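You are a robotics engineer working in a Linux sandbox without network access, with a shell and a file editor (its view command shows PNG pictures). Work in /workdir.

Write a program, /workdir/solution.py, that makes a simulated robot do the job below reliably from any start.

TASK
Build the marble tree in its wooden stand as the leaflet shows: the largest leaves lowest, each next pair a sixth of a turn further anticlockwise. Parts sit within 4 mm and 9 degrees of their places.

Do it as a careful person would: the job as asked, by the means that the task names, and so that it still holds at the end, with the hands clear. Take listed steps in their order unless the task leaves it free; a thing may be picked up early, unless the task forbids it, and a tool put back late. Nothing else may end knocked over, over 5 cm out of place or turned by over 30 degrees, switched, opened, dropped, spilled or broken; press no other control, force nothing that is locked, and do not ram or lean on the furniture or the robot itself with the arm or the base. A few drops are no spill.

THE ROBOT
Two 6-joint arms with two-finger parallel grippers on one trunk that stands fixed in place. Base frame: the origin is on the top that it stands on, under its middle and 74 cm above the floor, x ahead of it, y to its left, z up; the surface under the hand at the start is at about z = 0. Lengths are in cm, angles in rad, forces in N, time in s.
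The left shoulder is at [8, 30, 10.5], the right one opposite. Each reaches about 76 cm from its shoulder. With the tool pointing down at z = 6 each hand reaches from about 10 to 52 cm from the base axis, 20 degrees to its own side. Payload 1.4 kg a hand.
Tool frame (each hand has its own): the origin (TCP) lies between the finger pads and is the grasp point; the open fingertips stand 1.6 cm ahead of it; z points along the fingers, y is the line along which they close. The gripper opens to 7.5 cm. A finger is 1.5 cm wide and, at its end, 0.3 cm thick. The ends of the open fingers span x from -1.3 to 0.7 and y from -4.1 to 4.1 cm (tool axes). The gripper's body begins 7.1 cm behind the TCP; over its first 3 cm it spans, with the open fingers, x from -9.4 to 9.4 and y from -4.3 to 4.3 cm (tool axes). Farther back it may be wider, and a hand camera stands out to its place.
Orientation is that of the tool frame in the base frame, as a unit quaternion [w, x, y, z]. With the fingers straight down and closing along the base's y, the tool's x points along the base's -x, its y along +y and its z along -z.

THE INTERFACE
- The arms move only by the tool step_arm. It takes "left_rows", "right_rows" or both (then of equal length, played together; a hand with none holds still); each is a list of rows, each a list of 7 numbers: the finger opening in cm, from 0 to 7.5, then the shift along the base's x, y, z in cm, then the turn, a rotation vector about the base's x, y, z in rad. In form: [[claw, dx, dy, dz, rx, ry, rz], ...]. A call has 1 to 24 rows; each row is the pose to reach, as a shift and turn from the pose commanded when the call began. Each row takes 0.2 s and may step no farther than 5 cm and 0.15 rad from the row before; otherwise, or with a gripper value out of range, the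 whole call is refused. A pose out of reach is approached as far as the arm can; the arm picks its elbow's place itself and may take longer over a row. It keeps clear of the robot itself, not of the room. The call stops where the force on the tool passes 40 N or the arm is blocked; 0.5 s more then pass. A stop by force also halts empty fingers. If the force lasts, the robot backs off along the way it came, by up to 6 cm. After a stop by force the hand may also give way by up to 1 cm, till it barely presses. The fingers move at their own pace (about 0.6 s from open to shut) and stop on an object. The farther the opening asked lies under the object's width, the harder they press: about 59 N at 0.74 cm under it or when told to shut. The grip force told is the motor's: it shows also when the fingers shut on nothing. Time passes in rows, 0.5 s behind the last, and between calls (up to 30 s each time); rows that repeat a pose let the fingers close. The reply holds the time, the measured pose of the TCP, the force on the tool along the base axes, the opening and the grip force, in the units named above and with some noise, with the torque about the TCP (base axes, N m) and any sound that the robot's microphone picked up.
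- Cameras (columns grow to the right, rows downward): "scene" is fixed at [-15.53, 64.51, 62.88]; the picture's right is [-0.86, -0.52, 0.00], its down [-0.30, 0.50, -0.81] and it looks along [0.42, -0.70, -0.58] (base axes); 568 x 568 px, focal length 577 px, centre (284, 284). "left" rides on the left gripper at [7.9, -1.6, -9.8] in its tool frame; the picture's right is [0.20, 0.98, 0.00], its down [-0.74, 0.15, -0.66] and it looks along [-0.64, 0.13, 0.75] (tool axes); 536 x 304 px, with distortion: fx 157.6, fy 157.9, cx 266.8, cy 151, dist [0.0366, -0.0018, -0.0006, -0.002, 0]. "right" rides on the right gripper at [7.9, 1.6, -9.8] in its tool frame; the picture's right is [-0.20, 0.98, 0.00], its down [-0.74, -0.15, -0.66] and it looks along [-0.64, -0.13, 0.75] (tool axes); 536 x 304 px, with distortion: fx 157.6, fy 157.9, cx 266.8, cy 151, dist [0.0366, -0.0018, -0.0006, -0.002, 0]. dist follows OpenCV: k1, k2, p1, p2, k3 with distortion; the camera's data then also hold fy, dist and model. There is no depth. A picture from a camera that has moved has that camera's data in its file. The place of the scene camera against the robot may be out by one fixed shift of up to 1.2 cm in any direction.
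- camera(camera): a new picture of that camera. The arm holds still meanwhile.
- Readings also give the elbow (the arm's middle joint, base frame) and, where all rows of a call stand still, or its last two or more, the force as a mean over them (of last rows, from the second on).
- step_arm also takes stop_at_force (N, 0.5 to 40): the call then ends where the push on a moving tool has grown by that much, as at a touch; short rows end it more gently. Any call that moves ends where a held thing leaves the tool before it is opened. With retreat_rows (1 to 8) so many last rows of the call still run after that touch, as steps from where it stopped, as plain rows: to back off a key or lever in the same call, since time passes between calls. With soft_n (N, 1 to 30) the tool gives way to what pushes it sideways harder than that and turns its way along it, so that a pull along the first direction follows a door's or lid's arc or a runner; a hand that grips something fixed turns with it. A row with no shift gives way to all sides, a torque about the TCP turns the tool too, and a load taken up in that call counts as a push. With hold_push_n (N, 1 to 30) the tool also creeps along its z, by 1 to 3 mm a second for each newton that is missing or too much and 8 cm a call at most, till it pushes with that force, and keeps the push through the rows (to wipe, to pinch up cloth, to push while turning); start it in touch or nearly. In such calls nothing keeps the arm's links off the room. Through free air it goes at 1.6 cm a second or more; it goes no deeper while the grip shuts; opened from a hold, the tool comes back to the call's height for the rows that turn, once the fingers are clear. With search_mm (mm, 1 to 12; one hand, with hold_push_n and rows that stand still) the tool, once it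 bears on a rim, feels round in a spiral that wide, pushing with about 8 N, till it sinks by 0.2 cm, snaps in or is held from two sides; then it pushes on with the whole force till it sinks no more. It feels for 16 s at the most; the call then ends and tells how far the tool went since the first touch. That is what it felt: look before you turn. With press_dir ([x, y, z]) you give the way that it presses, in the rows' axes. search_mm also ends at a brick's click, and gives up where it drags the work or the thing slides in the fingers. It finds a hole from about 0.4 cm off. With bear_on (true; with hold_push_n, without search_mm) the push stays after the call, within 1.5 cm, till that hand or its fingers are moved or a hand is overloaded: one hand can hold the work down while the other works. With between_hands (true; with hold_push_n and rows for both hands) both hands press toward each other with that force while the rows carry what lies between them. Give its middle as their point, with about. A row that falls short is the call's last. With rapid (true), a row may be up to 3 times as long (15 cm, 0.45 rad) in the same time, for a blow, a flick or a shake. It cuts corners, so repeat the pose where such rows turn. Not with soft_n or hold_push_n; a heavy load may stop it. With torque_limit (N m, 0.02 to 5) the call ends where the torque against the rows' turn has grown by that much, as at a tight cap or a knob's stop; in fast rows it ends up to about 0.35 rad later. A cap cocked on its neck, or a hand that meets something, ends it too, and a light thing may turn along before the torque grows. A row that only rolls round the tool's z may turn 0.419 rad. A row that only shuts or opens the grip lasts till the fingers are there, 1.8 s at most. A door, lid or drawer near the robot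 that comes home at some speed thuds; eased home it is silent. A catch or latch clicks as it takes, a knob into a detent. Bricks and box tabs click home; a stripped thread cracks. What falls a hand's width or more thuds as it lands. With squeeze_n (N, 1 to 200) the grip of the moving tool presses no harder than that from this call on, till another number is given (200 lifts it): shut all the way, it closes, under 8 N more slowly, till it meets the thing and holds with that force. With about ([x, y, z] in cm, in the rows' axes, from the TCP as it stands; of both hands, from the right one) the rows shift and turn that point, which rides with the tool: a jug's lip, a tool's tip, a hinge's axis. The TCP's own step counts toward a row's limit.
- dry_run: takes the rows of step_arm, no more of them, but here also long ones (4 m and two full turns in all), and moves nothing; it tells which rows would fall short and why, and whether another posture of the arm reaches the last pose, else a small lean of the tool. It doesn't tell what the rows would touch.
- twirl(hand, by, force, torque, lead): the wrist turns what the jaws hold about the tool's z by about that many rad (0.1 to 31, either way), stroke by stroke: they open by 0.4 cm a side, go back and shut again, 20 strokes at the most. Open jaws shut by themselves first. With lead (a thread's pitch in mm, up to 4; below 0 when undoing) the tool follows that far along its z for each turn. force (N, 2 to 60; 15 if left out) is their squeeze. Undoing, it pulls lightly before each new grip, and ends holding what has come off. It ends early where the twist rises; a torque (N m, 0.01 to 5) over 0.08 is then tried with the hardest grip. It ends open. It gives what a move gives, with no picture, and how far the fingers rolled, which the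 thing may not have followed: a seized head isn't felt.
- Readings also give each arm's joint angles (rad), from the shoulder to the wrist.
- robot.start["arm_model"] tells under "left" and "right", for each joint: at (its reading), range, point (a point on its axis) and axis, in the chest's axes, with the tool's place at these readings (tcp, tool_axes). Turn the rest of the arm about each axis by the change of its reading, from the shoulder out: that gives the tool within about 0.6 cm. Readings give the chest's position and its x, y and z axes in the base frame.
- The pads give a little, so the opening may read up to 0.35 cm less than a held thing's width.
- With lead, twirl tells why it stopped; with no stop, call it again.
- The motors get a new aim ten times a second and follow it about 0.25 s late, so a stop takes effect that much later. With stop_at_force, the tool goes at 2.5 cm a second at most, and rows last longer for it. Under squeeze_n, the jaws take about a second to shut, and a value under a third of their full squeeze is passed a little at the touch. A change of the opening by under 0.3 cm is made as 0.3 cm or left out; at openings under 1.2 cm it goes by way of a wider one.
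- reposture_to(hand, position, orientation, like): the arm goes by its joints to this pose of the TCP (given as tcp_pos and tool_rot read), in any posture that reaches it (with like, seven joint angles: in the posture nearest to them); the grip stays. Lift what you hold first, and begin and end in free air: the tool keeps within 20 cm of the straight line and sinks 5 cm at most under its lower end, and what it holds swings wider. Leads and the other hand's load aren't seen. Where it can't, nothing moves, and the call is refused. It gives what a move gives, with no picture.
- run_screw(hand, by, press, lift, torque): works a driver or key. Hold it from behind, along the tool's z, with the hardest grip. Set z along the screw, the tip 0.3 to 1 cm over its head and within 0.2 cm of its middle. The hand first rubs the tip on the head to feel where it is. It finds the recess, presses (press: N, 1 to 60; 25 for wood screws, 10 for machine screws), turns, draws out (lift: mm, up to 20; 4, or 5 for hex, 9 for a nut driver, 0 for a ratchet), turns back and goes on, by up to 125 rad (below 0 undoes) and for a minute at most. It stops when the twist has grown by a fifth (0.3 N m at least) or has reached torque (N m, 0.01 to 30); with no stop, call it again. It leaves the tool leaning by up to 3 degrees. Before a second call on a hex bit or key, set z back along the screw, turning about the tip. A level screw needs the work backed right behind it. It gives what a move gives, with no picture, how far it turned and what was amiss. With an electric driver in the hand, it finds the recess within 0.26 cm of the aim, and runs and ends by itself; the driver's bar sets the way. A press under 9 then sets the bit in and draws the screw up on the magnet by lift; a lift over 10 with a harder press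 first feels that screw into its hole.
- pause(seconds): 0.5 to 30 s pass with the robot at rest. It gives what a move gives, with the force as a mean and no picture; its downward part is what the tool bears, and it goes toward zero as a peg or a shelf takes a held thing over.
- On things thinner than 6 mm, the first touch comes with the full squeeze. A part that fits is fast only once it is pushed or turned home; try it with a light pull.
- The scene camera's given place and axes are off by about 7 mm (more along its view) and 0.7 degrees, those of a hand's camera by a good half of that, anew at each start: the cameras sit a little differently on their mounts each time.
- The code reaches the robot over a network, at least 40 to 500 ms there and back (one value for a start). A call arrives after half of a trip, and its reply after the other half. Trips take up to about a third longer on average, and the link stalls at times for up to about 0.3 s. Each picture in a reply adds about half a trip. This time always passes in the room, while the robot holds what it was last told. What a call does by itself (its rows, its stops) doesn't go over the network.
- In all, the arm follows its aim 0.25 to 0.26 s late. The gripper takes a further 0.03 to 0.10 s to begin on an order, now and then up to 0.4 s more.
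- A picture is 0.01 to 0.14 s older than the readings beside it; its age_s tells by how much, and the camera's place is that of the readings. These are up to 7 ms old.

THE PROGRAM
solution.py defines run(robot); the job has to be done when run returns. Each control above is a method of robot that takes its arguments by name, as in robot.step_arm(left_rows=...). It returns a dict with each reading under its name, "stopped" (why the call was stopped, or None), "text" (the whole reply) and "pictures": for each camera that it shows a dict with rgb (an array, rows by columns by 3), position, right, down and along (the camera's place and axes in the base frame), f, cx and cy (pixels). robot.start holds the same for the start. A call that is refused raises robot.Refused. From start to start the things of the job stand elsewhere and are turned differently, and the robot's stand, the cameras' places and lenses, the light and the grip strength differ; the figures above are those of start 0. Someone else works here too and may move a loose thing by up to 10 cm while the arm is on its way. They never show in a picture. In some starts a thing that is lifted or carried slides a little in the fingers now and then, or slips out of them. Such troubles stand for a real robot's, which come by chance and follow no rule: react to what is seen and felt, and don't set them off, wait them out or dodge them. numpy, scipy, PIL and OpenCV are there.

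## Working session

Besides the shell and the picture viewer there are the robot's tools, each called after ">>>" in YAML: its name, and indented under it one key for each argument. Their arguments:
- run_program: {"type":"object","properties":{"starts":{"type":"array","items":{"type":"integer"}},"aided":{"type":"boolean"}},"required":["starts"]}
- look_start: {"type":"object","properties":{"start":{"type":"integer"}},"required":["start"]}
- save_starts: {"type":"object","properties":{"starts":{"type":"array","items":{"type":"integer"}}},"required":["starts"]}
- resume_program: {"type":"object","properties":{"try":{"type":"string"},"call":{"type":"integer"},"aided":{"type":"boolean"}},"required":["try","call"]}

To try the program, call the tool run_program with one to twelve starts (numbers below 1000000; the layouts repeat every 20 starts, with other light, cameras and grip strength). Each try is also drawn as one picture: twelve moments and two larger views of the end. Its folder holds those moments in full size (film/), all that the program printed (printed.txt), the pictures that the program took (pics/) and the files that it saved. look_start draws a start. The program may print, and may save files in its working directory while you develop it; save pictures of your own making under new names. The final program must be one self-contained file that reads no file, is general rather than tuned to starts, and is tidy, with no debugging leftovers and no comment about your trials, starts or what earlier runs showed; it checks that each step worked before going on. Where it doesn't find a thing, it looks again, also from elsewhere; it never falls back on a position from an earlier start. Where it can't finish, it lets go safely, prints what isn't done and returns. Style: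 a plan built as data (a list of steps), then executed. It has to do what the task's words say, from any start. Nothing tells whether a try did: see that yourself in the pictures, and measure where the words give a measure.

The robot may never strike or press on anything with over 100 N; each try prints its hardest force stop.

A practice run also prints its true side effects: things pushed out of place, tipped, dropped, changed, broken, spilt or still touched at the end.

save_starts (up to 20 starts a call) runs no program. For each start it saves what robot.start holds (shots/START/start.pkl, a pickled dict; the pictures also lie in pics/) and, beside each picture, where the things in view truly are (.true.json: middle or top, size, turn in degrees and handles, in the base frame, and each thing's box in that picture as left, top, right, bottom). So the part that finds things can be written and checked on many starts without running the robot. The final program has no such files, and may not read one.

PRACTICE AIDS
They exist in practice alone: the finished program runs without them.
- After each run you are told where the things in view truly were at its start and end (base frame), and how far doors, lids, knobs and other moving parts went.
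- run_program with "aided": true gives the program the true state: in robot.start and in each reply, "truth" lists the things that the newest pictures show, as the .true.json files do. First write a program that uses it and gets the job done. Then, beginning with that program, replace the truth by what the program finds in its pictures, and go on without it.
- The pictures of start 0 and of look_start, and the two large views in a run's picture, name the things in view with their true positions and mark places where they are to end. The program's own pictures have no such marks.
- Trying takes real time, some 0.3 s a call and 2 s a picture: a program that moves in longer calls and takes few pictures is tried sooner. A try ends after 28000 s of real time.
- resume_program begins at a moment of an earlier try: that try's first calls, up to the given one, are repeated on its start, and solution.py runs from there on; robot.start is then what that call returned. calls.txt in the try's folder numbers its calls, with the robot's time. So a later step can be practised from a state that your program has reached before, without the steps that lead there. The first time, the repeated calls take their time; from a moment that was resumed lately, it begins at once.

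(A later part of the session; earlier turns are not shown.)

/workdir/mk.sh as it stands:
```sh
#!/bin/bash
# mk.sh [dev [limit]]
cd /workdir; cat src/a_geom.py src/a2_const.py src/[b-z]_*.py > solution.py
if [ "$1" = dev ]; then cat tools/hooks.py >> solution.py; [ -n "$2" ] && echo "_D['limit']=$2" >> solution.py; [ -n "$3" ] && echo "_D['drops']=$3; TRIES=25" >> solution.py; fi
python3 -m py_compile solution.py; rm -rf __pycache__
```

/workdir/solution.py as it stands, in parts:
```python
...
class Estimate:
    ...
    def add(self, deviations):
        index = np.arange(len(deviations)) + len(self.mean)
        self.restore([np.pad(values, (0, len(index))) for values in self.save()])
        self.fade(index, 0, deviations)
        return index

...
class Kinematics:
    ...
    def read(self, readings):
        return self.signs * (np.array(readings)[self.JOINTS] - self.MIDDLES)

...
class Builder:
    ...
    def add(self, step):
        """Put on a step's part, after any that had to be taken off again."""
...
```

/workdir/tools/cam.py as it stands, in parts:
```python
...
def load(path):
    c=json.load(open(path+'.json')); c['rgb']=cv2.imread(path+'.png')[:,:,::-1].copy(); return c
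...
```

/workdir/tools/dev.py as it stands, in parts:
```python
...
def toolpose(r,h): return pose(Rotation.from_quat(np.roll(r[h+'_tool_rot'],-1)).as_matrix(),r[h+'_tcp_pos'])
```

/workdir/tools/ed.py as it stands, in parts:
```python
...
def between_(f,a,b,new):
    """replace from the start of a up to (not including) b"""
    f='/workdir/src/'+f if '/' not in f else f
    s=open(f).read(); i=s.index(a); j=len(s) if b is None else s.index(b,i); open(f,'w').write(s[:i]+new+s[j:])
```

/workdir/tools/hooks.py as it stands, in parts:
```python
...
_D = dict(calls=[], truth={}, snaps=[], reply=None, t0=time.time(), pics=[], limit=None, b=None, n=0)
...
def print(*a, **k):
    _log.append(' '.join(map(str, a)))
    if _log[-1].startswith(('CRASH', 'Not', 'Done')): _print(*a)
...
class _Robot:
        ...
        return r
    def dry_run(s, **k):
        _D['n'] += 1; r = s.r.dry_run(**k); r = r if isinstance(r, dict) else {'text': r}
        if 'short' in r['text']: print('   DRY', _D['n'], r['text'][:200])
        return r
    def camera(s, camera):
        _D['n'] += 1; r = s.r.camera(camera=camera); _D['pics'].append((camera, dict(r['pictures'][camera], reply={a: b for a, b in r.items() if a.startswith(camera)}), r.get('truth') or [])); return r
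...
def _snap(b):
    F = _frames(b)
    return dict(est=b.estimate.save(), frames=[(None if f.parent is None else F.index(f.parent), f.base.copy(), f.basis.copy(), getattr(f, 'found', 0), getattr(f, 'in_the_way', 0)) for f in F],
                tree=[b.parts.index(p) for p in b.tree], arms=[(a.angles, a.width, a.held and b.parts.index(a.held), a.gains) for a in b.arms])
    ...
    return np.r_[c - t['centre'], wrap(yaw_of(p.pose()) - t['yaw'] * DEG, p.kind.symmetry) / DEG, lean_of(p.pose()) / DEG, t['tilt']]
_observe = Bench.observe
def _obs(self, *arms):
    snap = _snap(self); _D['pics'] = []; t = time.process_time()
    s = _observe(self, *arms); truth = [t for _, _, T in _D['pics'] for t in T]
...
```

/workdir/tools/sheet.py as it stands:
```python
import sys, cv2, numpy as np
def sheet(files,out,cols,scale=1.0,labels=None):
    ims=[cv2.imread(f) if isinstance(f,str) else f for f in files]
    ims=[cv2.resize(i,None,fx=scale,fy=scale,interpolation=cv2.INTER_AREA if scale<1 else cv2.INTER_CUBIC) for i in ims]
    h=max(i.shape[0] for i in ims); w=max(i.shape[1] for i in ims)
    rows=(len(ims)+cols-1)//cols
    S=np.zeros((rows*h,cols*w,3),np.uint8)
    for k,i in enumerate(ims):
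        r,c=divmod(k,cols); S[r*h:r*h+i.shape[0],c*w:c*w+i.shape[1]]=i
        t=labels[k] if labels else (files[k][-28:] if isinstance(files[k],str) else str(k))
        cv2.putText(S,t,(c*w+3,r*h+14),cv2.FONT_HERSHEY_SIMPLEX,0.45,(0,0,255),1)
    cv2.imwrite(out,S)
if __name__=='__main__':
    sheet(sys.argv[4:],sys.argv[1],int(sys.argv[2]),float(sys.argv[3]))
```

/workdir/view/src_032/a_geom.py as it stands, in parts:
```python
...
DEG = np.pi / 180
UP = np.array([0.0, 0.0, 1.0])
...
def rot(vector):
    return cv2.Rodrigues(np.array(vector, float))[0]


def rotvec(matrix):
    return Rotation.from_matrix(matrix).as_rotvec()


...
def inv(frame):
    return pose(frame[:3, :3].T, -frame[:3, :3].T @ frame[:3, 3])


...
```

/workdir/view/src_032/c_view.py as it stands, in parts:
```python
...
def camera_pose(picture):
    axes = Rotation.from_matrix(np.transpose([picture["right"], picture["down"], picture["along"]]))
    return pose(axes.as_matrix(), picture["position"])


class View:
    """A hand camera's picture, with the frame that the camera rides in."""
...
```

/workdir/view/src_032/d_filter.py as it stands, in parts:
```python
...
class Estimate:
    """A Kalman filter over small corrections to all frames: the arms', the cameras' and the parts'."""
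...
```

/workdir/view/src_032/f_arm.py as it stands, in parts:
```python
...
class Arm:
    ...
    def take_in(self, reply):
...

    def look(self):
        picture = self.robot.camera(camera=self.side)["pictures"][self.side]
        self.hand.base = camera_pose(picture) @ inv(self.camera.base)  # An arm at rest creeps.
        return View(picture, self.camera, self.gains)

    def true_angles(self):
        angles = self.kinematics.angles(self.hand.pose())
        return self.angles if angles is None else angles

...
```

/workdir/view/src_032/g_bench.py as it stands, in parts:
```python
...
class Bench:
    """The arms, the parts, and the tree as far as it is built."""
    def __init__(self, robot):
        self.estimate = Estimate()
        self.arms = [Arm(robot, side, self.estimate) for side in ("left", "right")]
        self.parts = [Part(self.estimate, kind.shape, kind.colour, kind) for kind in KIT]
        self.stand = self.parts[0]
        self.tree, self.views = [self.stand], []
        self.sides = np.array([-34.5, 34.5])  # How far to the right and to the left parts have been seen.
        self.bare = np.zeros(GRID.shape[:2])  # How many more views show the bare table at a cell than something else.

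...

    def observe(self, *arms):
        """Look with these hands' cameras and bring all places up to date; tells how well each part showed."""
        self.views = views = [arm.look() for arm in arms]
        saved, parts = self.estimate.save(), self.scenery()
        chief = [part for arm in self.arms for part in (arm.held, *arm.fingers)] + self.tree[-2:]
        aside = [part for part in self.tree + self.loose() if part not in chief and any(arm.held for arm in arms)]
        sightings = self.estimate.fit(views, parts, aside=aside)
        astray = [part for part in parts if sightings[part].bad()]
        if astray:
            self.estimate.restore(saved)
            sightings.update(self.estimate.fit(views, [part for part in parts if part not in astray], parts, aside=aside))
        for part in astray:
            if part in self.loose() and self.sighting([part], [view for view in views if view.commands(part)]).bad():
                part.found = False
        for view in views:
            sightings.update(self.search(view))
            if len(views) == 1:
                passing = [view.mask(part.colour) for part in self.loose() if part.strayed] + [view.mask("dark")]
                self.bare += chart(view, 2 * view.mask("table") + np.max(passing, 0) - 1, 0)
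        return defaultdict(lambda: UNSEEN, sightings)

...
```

```bash
cd /workdir; awk '/look#74 /,/look#81 /' runs/032_start124/debug.txt | grep -a -v -E '^  look' | cut -c1-150 | head -50
```

```text
      REL [ 0.02  0.02 -0.03  0.05] lean [0.78 2.  ] host [-0.5   0.28  0.  ]
    line_up call370 miss [-0.04 -0.2   0.07] [-0.41  0.27 -0.12] lead [-0.02 -0.07  0.4 ] F [1.5, -1.6, 0.5] w 2.64
    settle call371 miss [-0.04 -0.01 -0.07] [-0.24  0.21 -0.05] lead [-0.02 -0.07  0.4 ] F [1.8, -1.3, 0.5] w 2.64
      REL [ 0.02  0.04 -0.02  0.05] lean [0.81 2.  ] host [-0.5   0.29  0.  ]
    line_up call373 miss [-0.06 -0.19 -0.02] [-0.4   0.33 -0.08] lead [-0.01 -0.06  0.43] F [1.8, -1.3, 0.5] w 2.64
    settle call374 miss [-0.08  0.08 -0.07] [-0.38  0.31 -0.06] lead [-0.01 -0.06  0.43] F [0.5, -0.1, -0.1] w 2.64
    settle call375 miss [0.1  0.02 0.24] [-0.16 -0.04 -0.21] lead [ 0.03 -0.1   0.47] F [1.6, -1.8, 1.3] w 2.64
    settle call376 miss [ 0.02  0.01 -0.28] [-0.06  0.23 -0.24] lead [-0.02 -0.11  0.23] F [1.6, -2.2, 0.8] w 2.64
    settle call377 miss [-0.01  0.01  0.16] [-0.1   0.22 -0.16] lead [-0.03 -0.11  0.51] F [0.6, -0.9, 0.3] w 2.64
    settle call378 miss [-0.02 -0.01 -0.09] [-0.1   0.22 -0.15] lead [-0.02 -0.12  0.35] F [0.4, -1.1, 1.2] w 2.64
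      REL [ 0.04  0.02  0.05 -0.13] lean [0.7 2. ] host [-0.51  0.28  0.  ]
    line_up call380 miss [-0.03 -0.18 -0.05] [-0.25  0.34 -0.23] lead [-0.01 -0.11  0.39] F [0.4, -1.1, 1.2] w 2.64
    go call381 miss [ 0.39 -0.02  2.28] [-0.19 -1.72 -0.18] lead [-0.01 -0.11  0.39] F [1.0, -1.2, 4.8] w 2.64
    go call382 miss [ 0.2  -0.1   2.25] [ 0.01 -1.93 -0.29] lead [-0.01 -0.11  0.39] F [0.7, -0.4, 4.5] w 2.64
    go call383 miss [ 0.34 -0.12  2.26] [-0.24 -1.87 -0.33] lead [-0.01 -0.11  0.39] F [1.2, 0.4, 4.3] w 2.64
    put_on call383 miss [ 0.34 -0.12  2.26] [-0.24 -1.87 -0.33] lead [-0.01 -0.11  0.39] F [1.2, 0.4, 4.3] w 2.64
    settle call385 miss [ 0.03 -0.06  0.04] [ 0.01 -0.02 -0.38] lead [-0.01 -0.11  0.39] F [1.7, -1.9, 0.5] w 2.64
      REL [-0.03  0.09  0.   -1.42] lean [0.53 2.  ] host [0.44 0.3  0.  ]
    settle call388 miss [-0.02  0.06 -0.12] [ 0.03  0.35 -0.13] lead [-0.03 -0.08  0.38] F [0.2, -0.4, -0.1] w 2.64
    settle call389 miss [ 0.04 -0.07  0.03] [-0.06  0.29 -0.24] lead [-0.02 -0.11  0.44] F [0.5, -2.1, 1.1] w 2.64
    settle call390 miss [-0.03  0.09  0.06] [-0.16  0.17 -0.24] lead [-0.04 -0.08  0.42] F [1.0, 0.2, 1.4] w 2.64
    settle call391 miss [ 0.   -0.08  0.03] [-0.01  0.07 -0.19] lead [-0.02 -0.12  0.39] F [1.0, -1.3, -0.1] w 2.64
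    settle call392 miss [-0.04 -0.01 -0.14] [-0.07  0.29 -0.23] lead [-0.03 -0.08  0.37] F [1.1, -1.3, 0.9] w 2.64
      REL [-0.08  0.15 -0.01 -1.06] lean [0.75 2.  ] host [0.43 0.31 0.  ]
    line_up call394 miss [-0.07 -0.18 -0.11] [-0.13  0.44 -0.22] lead [-0.01 -0.07  0.45] F [1.1, -1.3, 0.9] w 2.64
    settle call395 miss [0.03 0.1  0.01] [ 0.01  0.28 -0.16] lead [-0.01 -0.07  0.45] F [-0.1, -1.3, 0.7] w 2.64
    settle call396 miss [ 0.01  0.1  -0.03] [-0.02  0.39 -0.19] lead [-0.02 -0.12  0.44] F [0.3, -1.1, 0.2] w 2.64
    settle call397 miss [ 0.05 -0.06  0.01] [-0.06  0.14 -0.17] lead [-0.03 -0.17  0.46] F [2.7, -2.3, 1.4] w 2.64
    settle call398 miss [-0.02 -0.02  0.03] [ 0.    0.38 -0.19] lead [-0.05 -0.14  0.45] F [1.4, -1.2, 0.3] w 2.64
      REL [-0.08  0.14 -0.03 -1.04] lean [0.75 2.  ] host [0.42 0.33 0.  ]
    line_up call400 miss [-0.05 -0.19  0.07] [-0.04  0.46 -0.15] lead [-0.04 -0.13  0.44] F [1.4, -1.2, 0.3] w 2.64
    settle call401 miss [-0.06  0.02 -0.06] [ 0.01  0.42 -0.16] lead [-0.04 -0.13  0.44] F [0.3, -0.4, -1.0] w 2.64
    settle call402 miss [ 0.05 -0.02  0.09] [-0.05  0.19 -0.14] lead [-0.01 -0.14  0.47] F [1.1, -1.7, 0.4] w 2.64
      REL [-0.04  0.09  0.02 -1.03] lean [0.61 2.  ] host [0.34 0.33 0.  ]
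    line_up call404 miss [ 0.01 -0.18  0.12] [-0.09  0.27 -0.16] lead [-0.04 -0.13  0.42] F [1.1, -1.7, 0.4] w 2.64
    settle call405 miss [ 0.   -0.01 -0.05] [-0.03  0.19 -0.15] lead [-0.04 -0.13  0.42] F [2.0, -2.0, 1.0] w 2.64
```

```bash
cd /workdir; cat > tools/q9.py <<'E'
# creep between a move's reply and the next picture
from dev import *
for d in sorted(g for r in sys.argv[1:] for g in glob.glob(f'runs/{r}*')):
    C=pickle.load(open(d+'/calls.pkl','rb')); S=pickle.load(open(d+'/snaps.pkl','rb')); out={'left':[],'right':[]}
    for s in S:
        if len(s['pics'])<2: continue
        for i,(cam,pic,_) in enumerate(s['pics']):
            if not s['arms'][i][2]: continue
            n,k,r=[c for c in C if c[0]<s['n']][-1]
            if cam+'_rows' not in k: continue
            T=toolpose(r,cam); now=camera_pose(pic)@inv(s['frames'][4*i+1][1])
            a=r[cam+'_joint angles'][0]*(-1 if cam=='left' else 1); ax=rot(UP*np.arctan2(T[1,3]-(30 if cam=='left' else -30),T[0,3]-8))
            out[cam].append((now[:3,3]-T[:3,3])@ax)
    print(d[-8:],*[f"{c[0]} n{len(v)} mean {np.mean(v,0)} sd {np.std(v,0)}" for c,v in out.items() if v])
    if len(sys.argv)==2 and len(sys.argv[1])>4: print(np.array(out['left'])[:,1])
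E
python3 tools/q9.py 032; python3 tools/q9.py 032_start124
```

```text
start122 l n35 mean [ 0.09 -0.06  0.02] sd [0.02 0.03 0.02] r n16 mean [ 0.03 -0.    0.02] sd [0.02 0.02 0.03]
start123 l n42 mean [ 0.1  -0.05  0.04] sd [0.03 0.03 0.03] r n23 mean [0.06 0.04 0.03] sd [0.02 0.02 0.02]
start124 l n95 mean [-0.01 -0.16  0.04] sd [0.02 0.02 0.02] r n32 mean [ 0.05 -0.07 -0.03] sd [0.04 0.02 0.03]
start125 l n14 mean [ 0.01 -0.08  0.03] sd [0.02 0.02 0.01] r n27 mean [ 0.05 -0.04 -0.03] sd [0.03 0.02 0.02]
start126 l n22 mean [-0.01 -0.1   0.  ] sd [0.02 0.03 0.02] r n22 mean [ 0.04 -0.03 -0.01] sd [0.04 0.02 0.03]
start127 l n32 mean [ 0.05 -0.03  0.01] sd [0.02 0.02 0.02] r n15 mean [0.04 0.03 0.01] sd [0.02 0.02 0.03]
start128 l n13 mean [-0.05 -0.01 -0.02] sd [0.02 0.02 0.03] r n42 mean [-0.1  -0.07 -0.03] sd [0.02 0.03 0.03]
start129 l n16 mean [ 0.03  0.04 -0.02] sd [0.02 0.02 0.02] r n27 mean [-0.09  0.04  0.04] sd [0.02 0.01 0.02]
start130 l n28 mean [ 0.02 -0.13  0.02] sd [0.02 0.02 0.02] r n29 mean [ 0.13 -0.07  0.02] sd [0.05 0.02 0.02]
start131 l n19 mean [-0.08 -0.08  0.  ] sd [0.04 0.01 0.03] r n34 mean [-0.04 -0.09 -0.04] sd [0.03 0.03 0.02]
start132 l n19 mean [-0.07 -0.08 -0.03] sd [0.03 0.02 0.03] r n27 mean [-0.04 -0.04 -0.06] sd [0.03 0.04 0.04]
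start133 l n30 mean [ 0.05  0.08 -0.02] sd [0.02 0.02 0.02] r n29 mean [-0.08  0.05  0.02] sd [0.02 0.02 0.02]
start124 l n95 mean [-0.01 -0.16  0.04] sd [0.02 0.02 0.02] r n32 mean [ 0.05 -0.07 -0.03] sd [0.04 0.02 0.03]
[-0.17 -0.16 -0.15 -0.16 -0.15 -0.17 -0.13 -0.16 -0.14 -0.17 -0.14 -0.16 -0.12 -0.12 -0.14 -0.15 -0.15 -0.14 -0.13 -0.15 -0.17 -0.19 -0.13 -0.14 -0.11 -0.17 -0.14 -0.14 -0.18 -0.15 -0.15 -0.16 -0.15
 -0.17 -0.17 -0.16 -0.17 -0.16 -0.16 -0.15 -0.18 -0.15 -0.15 -0.13 -0.18 -0.17 -0.16 -0.17 -0.17 -0.16 -0.16 -0.17 -0.2  -0.14 -0.14 -0.16 -0.21 -0.17 -0.16 -0.15 -0.16 -0.14 -0.16 -0.15 -0.17 -0.17
 -0.15 -0.15 -0.14 -0.17 -0.17 -0.14 -0.12 -0.18 -0.15 -0.16 -0.16 -0.15 -0.16 -0.16 -0.15 -0.15 -0.18 -0.18 -0.18 -0.15 -0.13 -0.15 -0.16 -0.14 -0.16 -0.14 -0.14 -0.12 -0.12]
```

```bash
cd /workdir; cat > tools/q9.py <<'E'
# offset between a move's reply and the next picture, in tool axes
from dev import *
for d in sorted(g for r in sys.argv[1:] for g in glob.glob(f'runs/{r}*')):
    C=pickle.load(open(d+'/calls.pkl','rb')); S=pickle.load(open(d+'/snaps.pkl','rb')); out={}
    for s in S:
        for cam,pic,_ in s['pics']:
            i=cam=='right'; n,k,r=[c for c in C if c[0]<s['n']][-1]
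            T=toolpose(r,cam); now=camera_pose(pic)@inv(s['frames'][4*i+1][1]); e=inv(T)@now
            out.setdefault((cam[0],'moved' if cam+'_rows' in k else 'idle',bool(s['arms'][i][2])),[]).append(np.r_[e[:3,3],rotvec(e[:3,:3])/DEG])
    for c,v in sorted(out.items()): print(d[-8:],c,len(v),np.mean(v,0),np.std(v,0))
    print(inv(toolpose(r,'left'))[:0], S[0]['frames'][1][1][:3,3], S[0]['frames'][5][1][:3,3], rotvec(S[0]['frames'][1][1][:3,:3])/DEG)
E
python3 tools/q9.py 032_start124 032_start133 032_start130; python3 - <<'E'
import pickle,numpy as np
S=pickle.load(open('/workdir/runs/032_start124/snaps.pkl','rb')); p=S[5]['pics'][0][1]; print({k:v for k,v in p.items() if k!='rgb'})
s=pickle.load(open('/workdir/shots/4/start.pkl','rb')); print({k:v for k,v in s['pictures']['left'].items() if k!='rgb'}, s['left_tcp_pos'], s['left_tool_rot'], s['arm_model']['left']['tcp'], s['arm_model']['left']['tool_axes'],s['chest position'])
C=pickle.load(open('/workdir/runs/032_start124/calls.pkl','rb')); print(C[3][2].keys())
E
```

```text
start124 ('l', 'idle', False) 41 [-0.06 -0.1  -0.06  0.1   0.02 -0.06] [0.01 0.01 0.02 0.05 0.06 0.04]
start124 ('l', 'moved', False) 17 [-0.07 -0.06 -0.02  0.05 -0.01 -0.03] [0.06 0.07 0.02 0.08 0.06 0.05]
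start124 ('l', 'moved', True) 95 [-0.07 -0.14 -0.    0.15  0.02 -0.07] [0.02 0.02 0.02 0.06 0.05 0.04]
start124 ('r', 'idle', False) 99 [ 0.05 -0.07  0.03  0.05 -0.07 -0.01] [0.03 0.04 0.02 0.04 0.07 0.05]
start124 ('r', 'idle', True) 2 [ 0.07 -0.11  0.03  0.11 -0.07  0.02] [0.   0.01 0.01 0.   0.02 0.  ]
start124 ('r', 'moved', False) 36 [ 0.02 -0.06  0.02  0.01 -0.07 -0.04] [0.07 0.04 0.03 0.06 0.05 0.06]
start124 ('r', 'moved', True) 32 [-0.03 -0.07  0.05  0.   -0.09 -0.02] [0.02 0.03 0.03 0.05 0.05 0.05]
[] [ 7.96 -1.58 -9.79] [ 7.84  1.77 -9.72] [-34.37 -27.9   74.8 ]
start130 ('l', 'idle', False) 36 [-0.08 -0.11 -0.    0.1  -0.01 -0.05] [0.03 0.02 0.04 0.04 0.04 0.05]
start130 ('l', 'moved', False) 27 [-0.02 -0.06 -0.01  0.06 -0.05 -0.03] [0.04 0.07 0.02 0.05 0.06 0.04]
start130 ('l', 'moved', True) 28 [-0.06 -0.12  0.01  0.08 -0.01 -0.03] [0.03 0.02 0.02 0.04 0.03 0.04]
start130 ('r', 'idle', False) 34 [-0.08 -0.17  0.05  0.07  0.03 -0.05] [0.02 0.03 0.01 0.04 0.04 0.05]
start130 ('r', 'idle', True) 2 [ 0.03 -0.09  0.02  0.1   0.   -0.09] [0.   0.   0.   0.07 0.01 0.01]
start130 ('r', 'moved', False) 28 [-0.   -0.08 -0.    0.04  0.04 -0.01] [0.08 0.06 0.04 0.05 0.05 0.07]
start130 ('r', 'moved', True) 29 [-0.1  -0.11  0.03  0.05  0.03 -0.01] [0.03 0.03 0.02 0.03 0.06 0.04]
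[] [ 7.92 -1.62 -9.79] [ 7.91  1.78 -9.68] [-34.34 -27.91  74.82]
start133 ('l', 'idle', False) 36 [-0.    0.05  0.06  0.04 -0.06 -0.  ] [0.01 0.02 0.02 0.05 0.05 0.04]
start133 ('l', 'moved', False) 21 [-0.01  0.04  0.01  0.02 -0.05  0.01] [0.04 0.04 0.02 0.04 0.05 0.05]
start133 ('l', 'moved', True) 30 [-0.02  0.09  0.03  0.03 -0.04  0.01] [0.02 0.02 0.02 0.05 0.06 0.05]
start133 ('r', 'idle', False) 36 [ 0.06  0.01 -0.12  0.12 -0.03 -0.01] [0.02 0.04 0.02 0.04 0.05 0.04]
start133 ('r', 'idle', True) 2 [ 0.04  0.11 -0.18  0.07 -0.09 -0.01] [0.   0.   0.   0.03 0.01 0.02]
start133 ('r', 'moved', False) 25 [ 0.02  0.01 -0.05  0.11 -0.04  0.01] [0.05 0.04 0.04 0.05 0.06 0.05]
start133 ('r', 'moved', True) 29 [ 0.07  0.03 -0.06  0.1  -0.04 -0.  ] [0.02 0.02 0.02 0.03 0.04 0.04]
[] [ 7.82 -1.7  -9.79] [ 7.91  1.55 -9.71] [-34.31 -27.91  74.74]
{'position': array([ 12.8 , -40.29,  15.5 ]), 'right': array([-0.3202,  0.9387,  0.1275]), 'down': array([0.4646, 0.0383, 0.8847]), 'along': array([ 0.8256,  0.3424, -0.4484]), 'f': 157.6, 'cx': 266.8, 'cy': 151.0, 'fy': 157.9, 'dist': array([ 0.0366, -0.0018, -0.0006, -0.002 ,  0.    ]), 'model': 'radial', 'age_s': 0.095, 'reply': {}}
{'position': array([32.05, 27.97, 20.5 ]), 'right': array([-0.2034,  0.9791, -0.0039]), 'down': array([0.7403, 0.1564, 0.6538]), 'along': array([ 0.6407,  0.1301, -0.7567]), 'f': 157.6, 'cx': 266.8, 'cy': 151.0, 'fy': 157.9, 'dist': array([ 0.0366, -0.0018, -0.0006, -0.002 ,  0.    ]), 'model': 'radial', 'age_s': 0.041} [39.81, 29.61, 10.69] [-0.002, -0.001, 1.0, -0.002] [39.81, 29.6, 0.19] [[-1.0, -0.0014, 0.0028], [-0.0014, 1.0, -0.0051], [-0.0028, -0.0051, -1.0]] [0.01, 0.01, 10.52]
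dict_keys(['stopped', 'text', 'time', 'left_tcp_pos', 'left_tool_rot', 'left_force', 'left_wrist_torque', 'left_grip_width', 'left_gripper_force', 'left_joint angles', 'left_elbow', 'right_tcp_pos', 'right_tool_rot', 'right_force', 'right_wrist_torque', 'right_grip_width', 'right_gripper_force', 'right_joint angles', 'right_elbow', "left joints allow a turn about the tool's z of", 'chest position', 'chest axes'])
```

```bash
cd /workdir; for s in 122 124 125 128; do echo "--- $s"; grep -a -v -E '^    (settle|go|line_up|put_on)' runs/032_start$s/debug.txt | grep -a -B6 -A7 -E 'Trouble: the .*(moved|where it was seen)' | cut -c1-175; done; grep -a -h -B1 -A1 SHORT runs/032_*/debug.txt | cut -c1-260
```

```text
--- 122
== put on the green leaves call162 t=268.3 real=686
  move left cost 0.53 true w2.8 at [38.27 28.04  0.42] lean 0 (tilt 25 side 0 head -23) to [27.82 -7.54  8.21] lean 0 (tilt 25 side -0 head -79) cpu 39
  look#33 call165 l gre0.97 yel0.95 red1.00
      ABS [-0.32  0.36  0.02  0.66  0.47  0.  ]
  look#34 call167 l gre0.98 yel0.95 red0.91
      ABS [-0.34  0.28  0.02 -0.26  0.23  0.  ]
Trouble: the green leaf pair has been moved.
  move left cost 0.53 true w2.8 at [35.46 26.99  0.42] lean 0 (tilt 25 side 0 head -26) to [27.83 -7.52  8.21] lean 0 (tilt 25 side -0 head -79) cpu 41
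  look#35 call169 l sta0.45 gre0.97 yel0.98 red0.96
      ABS [-0.35  0.29  0.03 -0.25  0.26  0.  ]
  look#36 call171 l sta0.39 gre0.97 yel0.97 red0.89
      ABS [-0.35  0.28  0.02 -0.22  0.35  0.  ]
    grasp call173 miss [ 0.07 -0.04  0.07] [-0.21 -0.47 -0.17] lead [-0.1  -0.03 -0.41] F [0.2, -0.3, 0.3] w 3.77
  look#37 call181 lr sta0.80 pur0.85 blu0.92 gre0.96 bud0.96 tru0.86 tru0.99 tru0.88 tru0.96 |287/303 266/289 68/68 231/243
--- 124
  move right cost 0.65 true w1.2 at [ 21.42 -30.29   0.41] lean 0 (tilt 25 side -0 head -41) to [28.83 -7.57  4.19] lean 0 (tilt 25 side 0 head 30) cpu 23
  look#23 call109 r bud0.98 tru1.00 tru0.86 tru0.94 tru0.94 tru0.94
      ABS [-0.11  0.02 -0.04  2.34  0.34  0.  ]
    turn trunk piece 14 [-0.12  0.01 -0.04  0.13  0.41  0.  ]
  look#24 call111 r bud0.90 tru0.91 tru0.96 tru0.86 tru0.86
      sta[ 0.03  0.14 -0.04 -0.61] pur[ 0.02  0.13 -0.01  0.01] blu[-0.06  0.26  0.01 -0.27] gre[-0.01  0.26 -0.01 -0.46] yel[ 0.07  0.25 -0.03 -1.24] ora[-0.08  0.29 -0.02 -0
Trouble: the trunk piece is not where it was seen.
  look#25 call113 r sta0.49 pur0.94 bud0.96 tru0.98 tru0.99 tru0.95 tru0.74 tru0.62 tru0.94
      ABS [ -0.16   0.04  -0.05 -20.2    0.07   0.  ]
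    RECOG [ 23.69 -38.61   2.32] lean 0 yaw 143 true [([23.9, -38.7, 2.3], 0, -96.0)] 1.5s
  look#26 call115 r sta0.28 bud1.00 tru1.00 tru1.00 tru0.83 tru1.00 tru0.97
      ABS [-0.18  0.04 -0.03 -1.05  0.26  0.  ]
    RECOG [ 23.72 -38.66   2.28] lean 1 yaw 144 true [([23.9, -38.7, 2.3], 0, -96.0)] 0.8s
  move right cost 0.60 true w1.2 at [ 23.72 -38.66   0.42] lean 0 (tilt 25 side -0 head -67) to [28.79 -7.58  4.19] lean 0 (tilt 25 side 0 head 30) cpu 28
--- 125
== put on the orange leaves call344 t=579.8 real=1386
  move right cost 1.27 true w2.8 at [17.44  6.01  0.39] lean 0 (tilt 25 side 0 head 147) to [ 24.28 -13.9   13.4 ] lean 0 (tilt 25 side 0 head 37) cpu 84
  look#71 call347 r ora0.67 red1.00
      ABS [-0.37  0.02 -0.01 -0.11  0.04  0.  ]
  look#72 call349 r red0.95
      sta[-0.34 -0.06 -0.04  0.48] pur[-0.33 -0.06 -0.05  0.27] blu[-0.37 -0.07 -0.03 -0.37] gre[-0.36 -0.09  0.07  0.6 ] yel[-0.34 -0.12  0.09  0.28] red[-0.38  0.15  0.01 -0
Trouble: the orange leaf pair is not where it was seen.
  look#73 call353 l sta0.59 pur0.87 blu0.93 gre0.96 yel0.97 red0.89 tru0.99 ora0.94
      ABS [-0.33  0.02  0.01 -0.15  0.25  0.  ]
    RECOG [21.72  8.86  1.1 ] lean 1 yaw 97 true [([22.1, 8.8, 1.0], 0, -83.0)] 1.4s
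  look#74 call355 l sta0.60 pur0.84 blu0.89 gre0.99 yel0.90 ora0.90 red0.91 tru0.98 tru0.87 tru0.92
      ABS [-0.35  0.03  0.03 -0.1   0.91  0.  ]
    RECOG [21.73  8.83  1.06] lean 1 yaw 97 true [([22.1, 8.8, 1.0], 0, -83.0)] 1.3s
  move right cost 1.66 true w2.8 at [21.74  8.83  0.43] lean 1 (tilt 26 side 0 head 142) to [ 24.28 -13.9   13.4 ] lean 0 (tilt 25 side 0 head 22) cpu 91
--- 128
  look#83 call449 lr sta1.00 blu0.91 gre0.76 yel0.89 ora0.91 tru1.00 tru0.91 |116/117 118/130 94/94 188/201
      REL [ 0.01 -0.02  0.02 -0.84] lean [0.65 0.  ] host [0.18 0.29 0.  ]
== put on the red leaves call449 t=752.0 real=1811
  move left cost 1.89 true w2.8 at [31.92 29.83  0.42] lean 0 (tilt 40 side -0 head -14) to [ 33.95 -11.09  15.98] lean 0 (tilt 40 side -0 head -76) cpu 83
  look#84 call452 l red?0.00
      sta[-0.24 -0.35 -0.05  0.12] pur[-0.2  -0.38 -0.05 -0.14] blu[-0.22 -0.37 -0.04 -0.05] gre[-0.23 -0.39  0.07  0.24] yel[-0.18 -0.41  0.06 -0.73] ora[-0.19 -0.4   0.07 -0
Trouble: the red leaf pair is not where it was seen.
  look#85 call454 l 
      sta[-0.24 -0.35 -0.05  0.12] pur[-0.2  -0.38 -0.05 -0.14] blu[-0.22 -0.37 -0.04 -0.05] gre[-0.23 -0.39  0.07  0.24] yel[-0.18 -0.41  0.06 -0.73] ora[-0.19 -0.4   0.07 -0
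    RECOG None true [([25.0, 31.1, 1.0], 0, -92.0)] 0.2s
  look#86 call456 l 
      sta[-0.25 -0.35 -0.05  0.12] pur[-0.2  -0.38 -0.05 -0.14] blu[-0.22 -0.37 -0.04 -0.05] gre[-0.23 -0.39  0.07  0.24] yel[-0.18 -0.41  0.06 -0.73] ora[-0.19 -0.4   0.07 -0
    RECOG [25.03 31.29  0.67] lean 0 yaw -91 true [([25.0, 31.1, 1.0], 0, -92.0)] 1.0s
  look#87 call458 l red0.98
    grasp call570 miss [ 0.04 -0.    0.16] [-0.04 -0.24 -0.3 ] lead [-0.1   0.01 -0.33] F [-0.8, 0.4, 3.1] w 3.84
   SHORT 574 out of reach, approached as far as the arm can: row 6 (row 6: the arm would meet the other arm; short by 2.1 cm and 0.035 rad) right joints allow a turn about t
Trying another viewpoint: the arm fell short.
--
    grasp call501 miss [ 0.01 -0.04 -0.05] [-0.26  0.07  0.06] lead [-0.05 -0.03 -0.44] F [1.1, -1.2, 0.4] w 3.8
   SHORT 506 out of reach, approached as far as the arm can: row 8 (row 8: the arm would meet the other arm; short by 1.5 cm and 0.122 rad) right joints allow a turn about t
Trying another viewpoint: the arm fell short.
```

```bash
cd /workdir; tools/edit.sh <<'E'
between_('f_arm.py', '    def look(self):', '    def true_angles', '''    def look(self):
        return View(self.robot.camera(camera=self.side)["pictures"][self.side], self.camera, self.gains)

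''')
sub('g_bench.py', '''        self.estimate = Estimate()
''', '''        self.robot, self.estimate = robot, Estimate()
''')
sub('g_bench.py', '''    def observe(self, *arms):
        """Look with these hands' cameras and bring all places up to date; tells how well each part showed."""
''', '''    def read_arms(self):
        """Let the arms creep to rest, and read where they are."""
        reply = self.robot.pause(seconds=0.5)
        for arm in self.arms:
            arm.take_in(reply)

    def observe(self, *arms):
        """Look with these hands' cameras and bring all places up to date; tells how well each part showed."""
        self.read_arms()
''')
sub('/workdir/tools/hooks.py', '''    def dry_run(s, **k):''', '''    def pause(s, **k):
        _D['n'] += 1; r = s.r.pause(**k); _D['calls'].append((_D['n'], k, {a: b for a, b in r.items() if a not in ('pictures', 'truth')})); _D['haspics'] = list(r.get('pictures') or []); return r
    def dry_run(s, **k):''')
sub('/workdir/tools/hooks.py', '''_observe = Bench.observe
def _obs(self, *arms):
    snap = _snap(self)''', '''_observe, _read = Bench.observe, Bench.read_arms
Bench.read_arms = lambda self: None
def _obs(self, *arms):
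    _read(self); snap = _snap(self)''')
E
grep -n "camera_pose" src/*.py; grep -n "camera_pose\|hand.base" tools/snap.py tools/rel.py; cat tools/snap.py | head -30
```

```text
src/c_view.py:17:def camera_pose(picture):
src/f_arm.py:57:        self.camera = Frame(estimate, self.hand, inv(self.hand.base) @ camera_pose(picture), spread(0.3, 0.3, 0.4, 0.4))
from dev import *
class Fake:
    def __init__(s,k): s.start=pickle.load(open(f'shots/{k%20}/start.pkl','rb')); s.pics={}
    def camera(s,camera): return {'pictures':{camera:s.pics[camera]},**s.pics[camera].get('reply',{})}
_ti=Arm.take_in
Arm.take_in=lambda s,r:_ti(s,r) if s.side+'_tcp_pos' in r else None
_B={}
def frames(b): return [f for a in b.arms for f in (a.hand,a.camera,*a.fingers)]+b.parts
def load(run): return pickle.load(open(sorted(glob.glob(f'/workdir/runs/{run}*/snaps.pkl'))[0],'rb'))
def restore(s):
    if 'b' not in _B: _B['r']=Fake(0); _B['b']=Bench(_B['r'])
    b=_B['b']; F=frames(b); b.estimate.restore(s['est'] if len(s['est'])==3 else (*s['est'],_B.setdefault('u',b.estimate.unseen.copy())))
    for f,(p,base,basis,found,way) in zip(F,s['frames']):
        f.parent=None if p is None else F[p]; f.base=base.copy(); f.basis=basis.copy(); f.found=found; f.in_the_way=way
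    n=0
    for f in [f for a in b.arms for f in (a.hand,*a.fingers,a.camera)]+b.parts: f.index=np.arange(f.basis.shape[1])+n; n+=len(f.index)
    b.tree=[b.parts[i] for i in s['tree']]
    for a,(ang,w,held,g) in zip(b.arms,s['arms']): a.angles,a.width,a.gains=ang,w,g; a.held=None if held is None else b.parts[held]
    _B['r'].pics={c:p for c,p,_ in s['pics']}
    return b,[b.arms[c=='right'] for c,_,_ in s['pics']],[t for _,_,T in s['pics'] for t in T]
def outs(b,v): return [Outline(v,p,b.scenery()) for p in b.scenery() if v.may_show(p)]
if __name__=='__main__':
    # snap.py run zoom(0=full) looks...
    S=load(sys.argv[1]); z=float(sys.argv[2]); ims=[]
    for i in map(int,sys.argv[3:]):
        b,arms,T=restore(S[i]); s=b.observe(*arms)
        print(i,' '.join(f'{p.kind.name[:3] if p.kind else "f"}{v.confirmed:.0f}/{v.expected:.0f}' for p,v in s.items() if v.expected>0))
        held=[a.held for a in b.arms if a.held]
        for v in b.views:
            if z==0: ims.append(draw(v,outs(b,v),z=1.2))
```

```bash
cd /workdir; for d in runs/0{22,23,24,25,26,27,29}_*; do [ -f $d/debug.txt ] && echo "$d steps $(grep -a -c '^== put' $d/debug.txt) slips $(grep -a -c 'slipped' $d/debug.txt) moved $(grep -a -c -E 'been moved|not where it was seen' $d/debug.txt)"; done; ./mk.sh; awk 'length>120{print FILENAME": "FNR": "length}' src/*.py | wc -l; python3 -m pyflakes solution.py 2>&1 | head; python3 - <<'E'
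import re,ast
s=open('/workdir/solution.py').read(); t=ast.parse(s)
names=set()
for n in ast.walk(t):
    if isinstance(n,(ast.FunctionDef,ast.ClassDef)): names.add(n.name)
    if isinstance(n,ast.Name) and isinstance(n.ctx,ast.Store): names.add(n.id)
    if isinstance(n,ast.Attribute) and isinstance(n.ctx,ast.Store): names.add(n.attr)
    if isinstance(n,ast.alias): names.add(n.asname or n.name)
    if isinstance(n,ast.arg): names.add(n.arg)
print([n for n in names if len(re.findall(r'\b'+n+r'\b',s))<2])
E
```

```text
runs/022_start0 steps 11 slips 1 moved 1
runs/022_start1 steps 11 slips 1 moved 1
runs/022_start10 steps 4 slips 0 moved 0
runs/022_start12 steps 13 slips 0 moved 0
runs/022_start2 steps 13 slips 0 moved 1
runs/022_start5 steps 13 slips 0 moved 0
runs/022_start6 steps 13 slips 1 moved 0
runs/022_start7 steps 13 slips 0 moved 0
runs/022_start8 steps 13 slips 0 moved 0
runs/022_start9 steps 13 slips 0 moved 1
runs/023_start10 steps 0 slips 0 moved 0
runs/023_start11 steps 0 slips 0 moved 0
runs/023_start13 steps 0 slips 0 moved 0
runs/023_start15 steps 0 slips 0 moved 0
runs/023_start16 steps 0 slips 0 moved 0
runs/023_start3 steps 0 slips 0 moved 0
runs/024_start10 steps 13 slips 0 moved 0
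runs/024_start11 steps 13 slips 0 moved 0
runs/025_start3 steps 2 slips 0 moved 0
runs/026_start4 steps 5 slips 0 moved 0
runs/027_start13 steps 0 slips 0 moved 25
runs/029_start0 steps 13 slips 1 moved 0
runs/029_start1 steps 13 slips 0 moved 0
runs/029_start14 steps 13 slips 0 moved 0
runs/029_start15 steps 13 slips 1 moved 0
runs/029_start16 steps 13 slips 0 moved 0
runs/029_start17 steps 13 slips 0 moved 1
runs/029_start18 steps 13 slips 0 moved 0
runs/029_start19 steps 13 slips 0 moved 0
17
python3.13: No module named pyflakes
['run', '__len__']
```

```bash
cd /workdir; awk 'length>120{print FILENAME":"FNR": "$0}' src/*.py
```

```text
src/c_view.py:170:         offsets = steps[best] + np.clip(0.25 * (before - after) / np.minimum(before - 2 * top + after, -1e-6), -0.25, 0.25)
src/e_kin.py:66:         """How far the joints stay from their limits, the elbow from being straight, and the wrist from the foot's axis."""
src/e_kin.py:70:         return min((angles - self.low).min(), (self.high - angles).min(), angles[2] + self.zeros[2] - 0.35, out / 20 - 0.15)
src/g_bench.py:38:     """The pose of a part that leans toward that heading, with its middle over a spot and its lowest point level with it."""
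src/g_bench.py:144:             sightings.update(self.estimate.fit(views, [part for part in parts if part not in astray], parts, aside=aside))
src/g_bench.py:170:         for kind in {part.kind.name: part.kind for part in self.missing()[::-1]}.values():  # The stand is the least distinct.
src/g_bench.py:183:                     on_table = sample(view.mask("table"), view.project(apply(upright([*spot, 0], yaw), around))).mean() > 0.5
src/g_bench.py:219:             cells *= (away > nearest - kind.shape.reach) & (away < farthest + kind.shape.reach) & (self.from_leaflet() > 0)
src/g_bench.py:237:             rated += [(outline.scores(index, NUDGES).max() * length ** 0.2, guess) for index, length in outline.patches()]
src/g_bench.py:284:                 cv2.fillConvexPoly(free, cv2.convexHull(np.fliplr(cells_of(apply(part.pose(), part.shape.points))).copy()), 0)
src/h_plan.py:200:     usable = (GRID[..., 0] > 13) & (bench.sides[0] < GRID[..., 1]) & (GRID[..., 1] < bench.sides[1]) & (clearances > 2.5)
src/h_plan.py:243:         if (not any(shape.hides(apply(back, mount[:3, 3]), apply(back, local), swell=0.3).any() for shape, back in fingers)
src/i_build.py:235:         picks, limit, relays = picks_for(bench, bench.arms, part, part.pose(), True), move.cost - 1 if move else np.inf, []
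src/i_build.py:237:             relay = Goals(kind, [(cost, stop @ about(2, turn)) for turn in rough_turns(kind)], drop=0.5 * lies).best(picks)
src/i_build.py:407:             self.spoilt.append(self.look_from(other, place[:3, 3], bearings, (12, 14, 16, 19), -upward + np.array([10, 25, -5])))
src/i_build.py:421:         return self.look_from(self.bench.other(arm), self.peg_top(), bearings, (15, 17, 19, 22, 25, 29), elevations, way)
src/i_build.py:525:         """See whether the part that is due next has fallen into the tree, empty the hands, and measure the tree again."""
```

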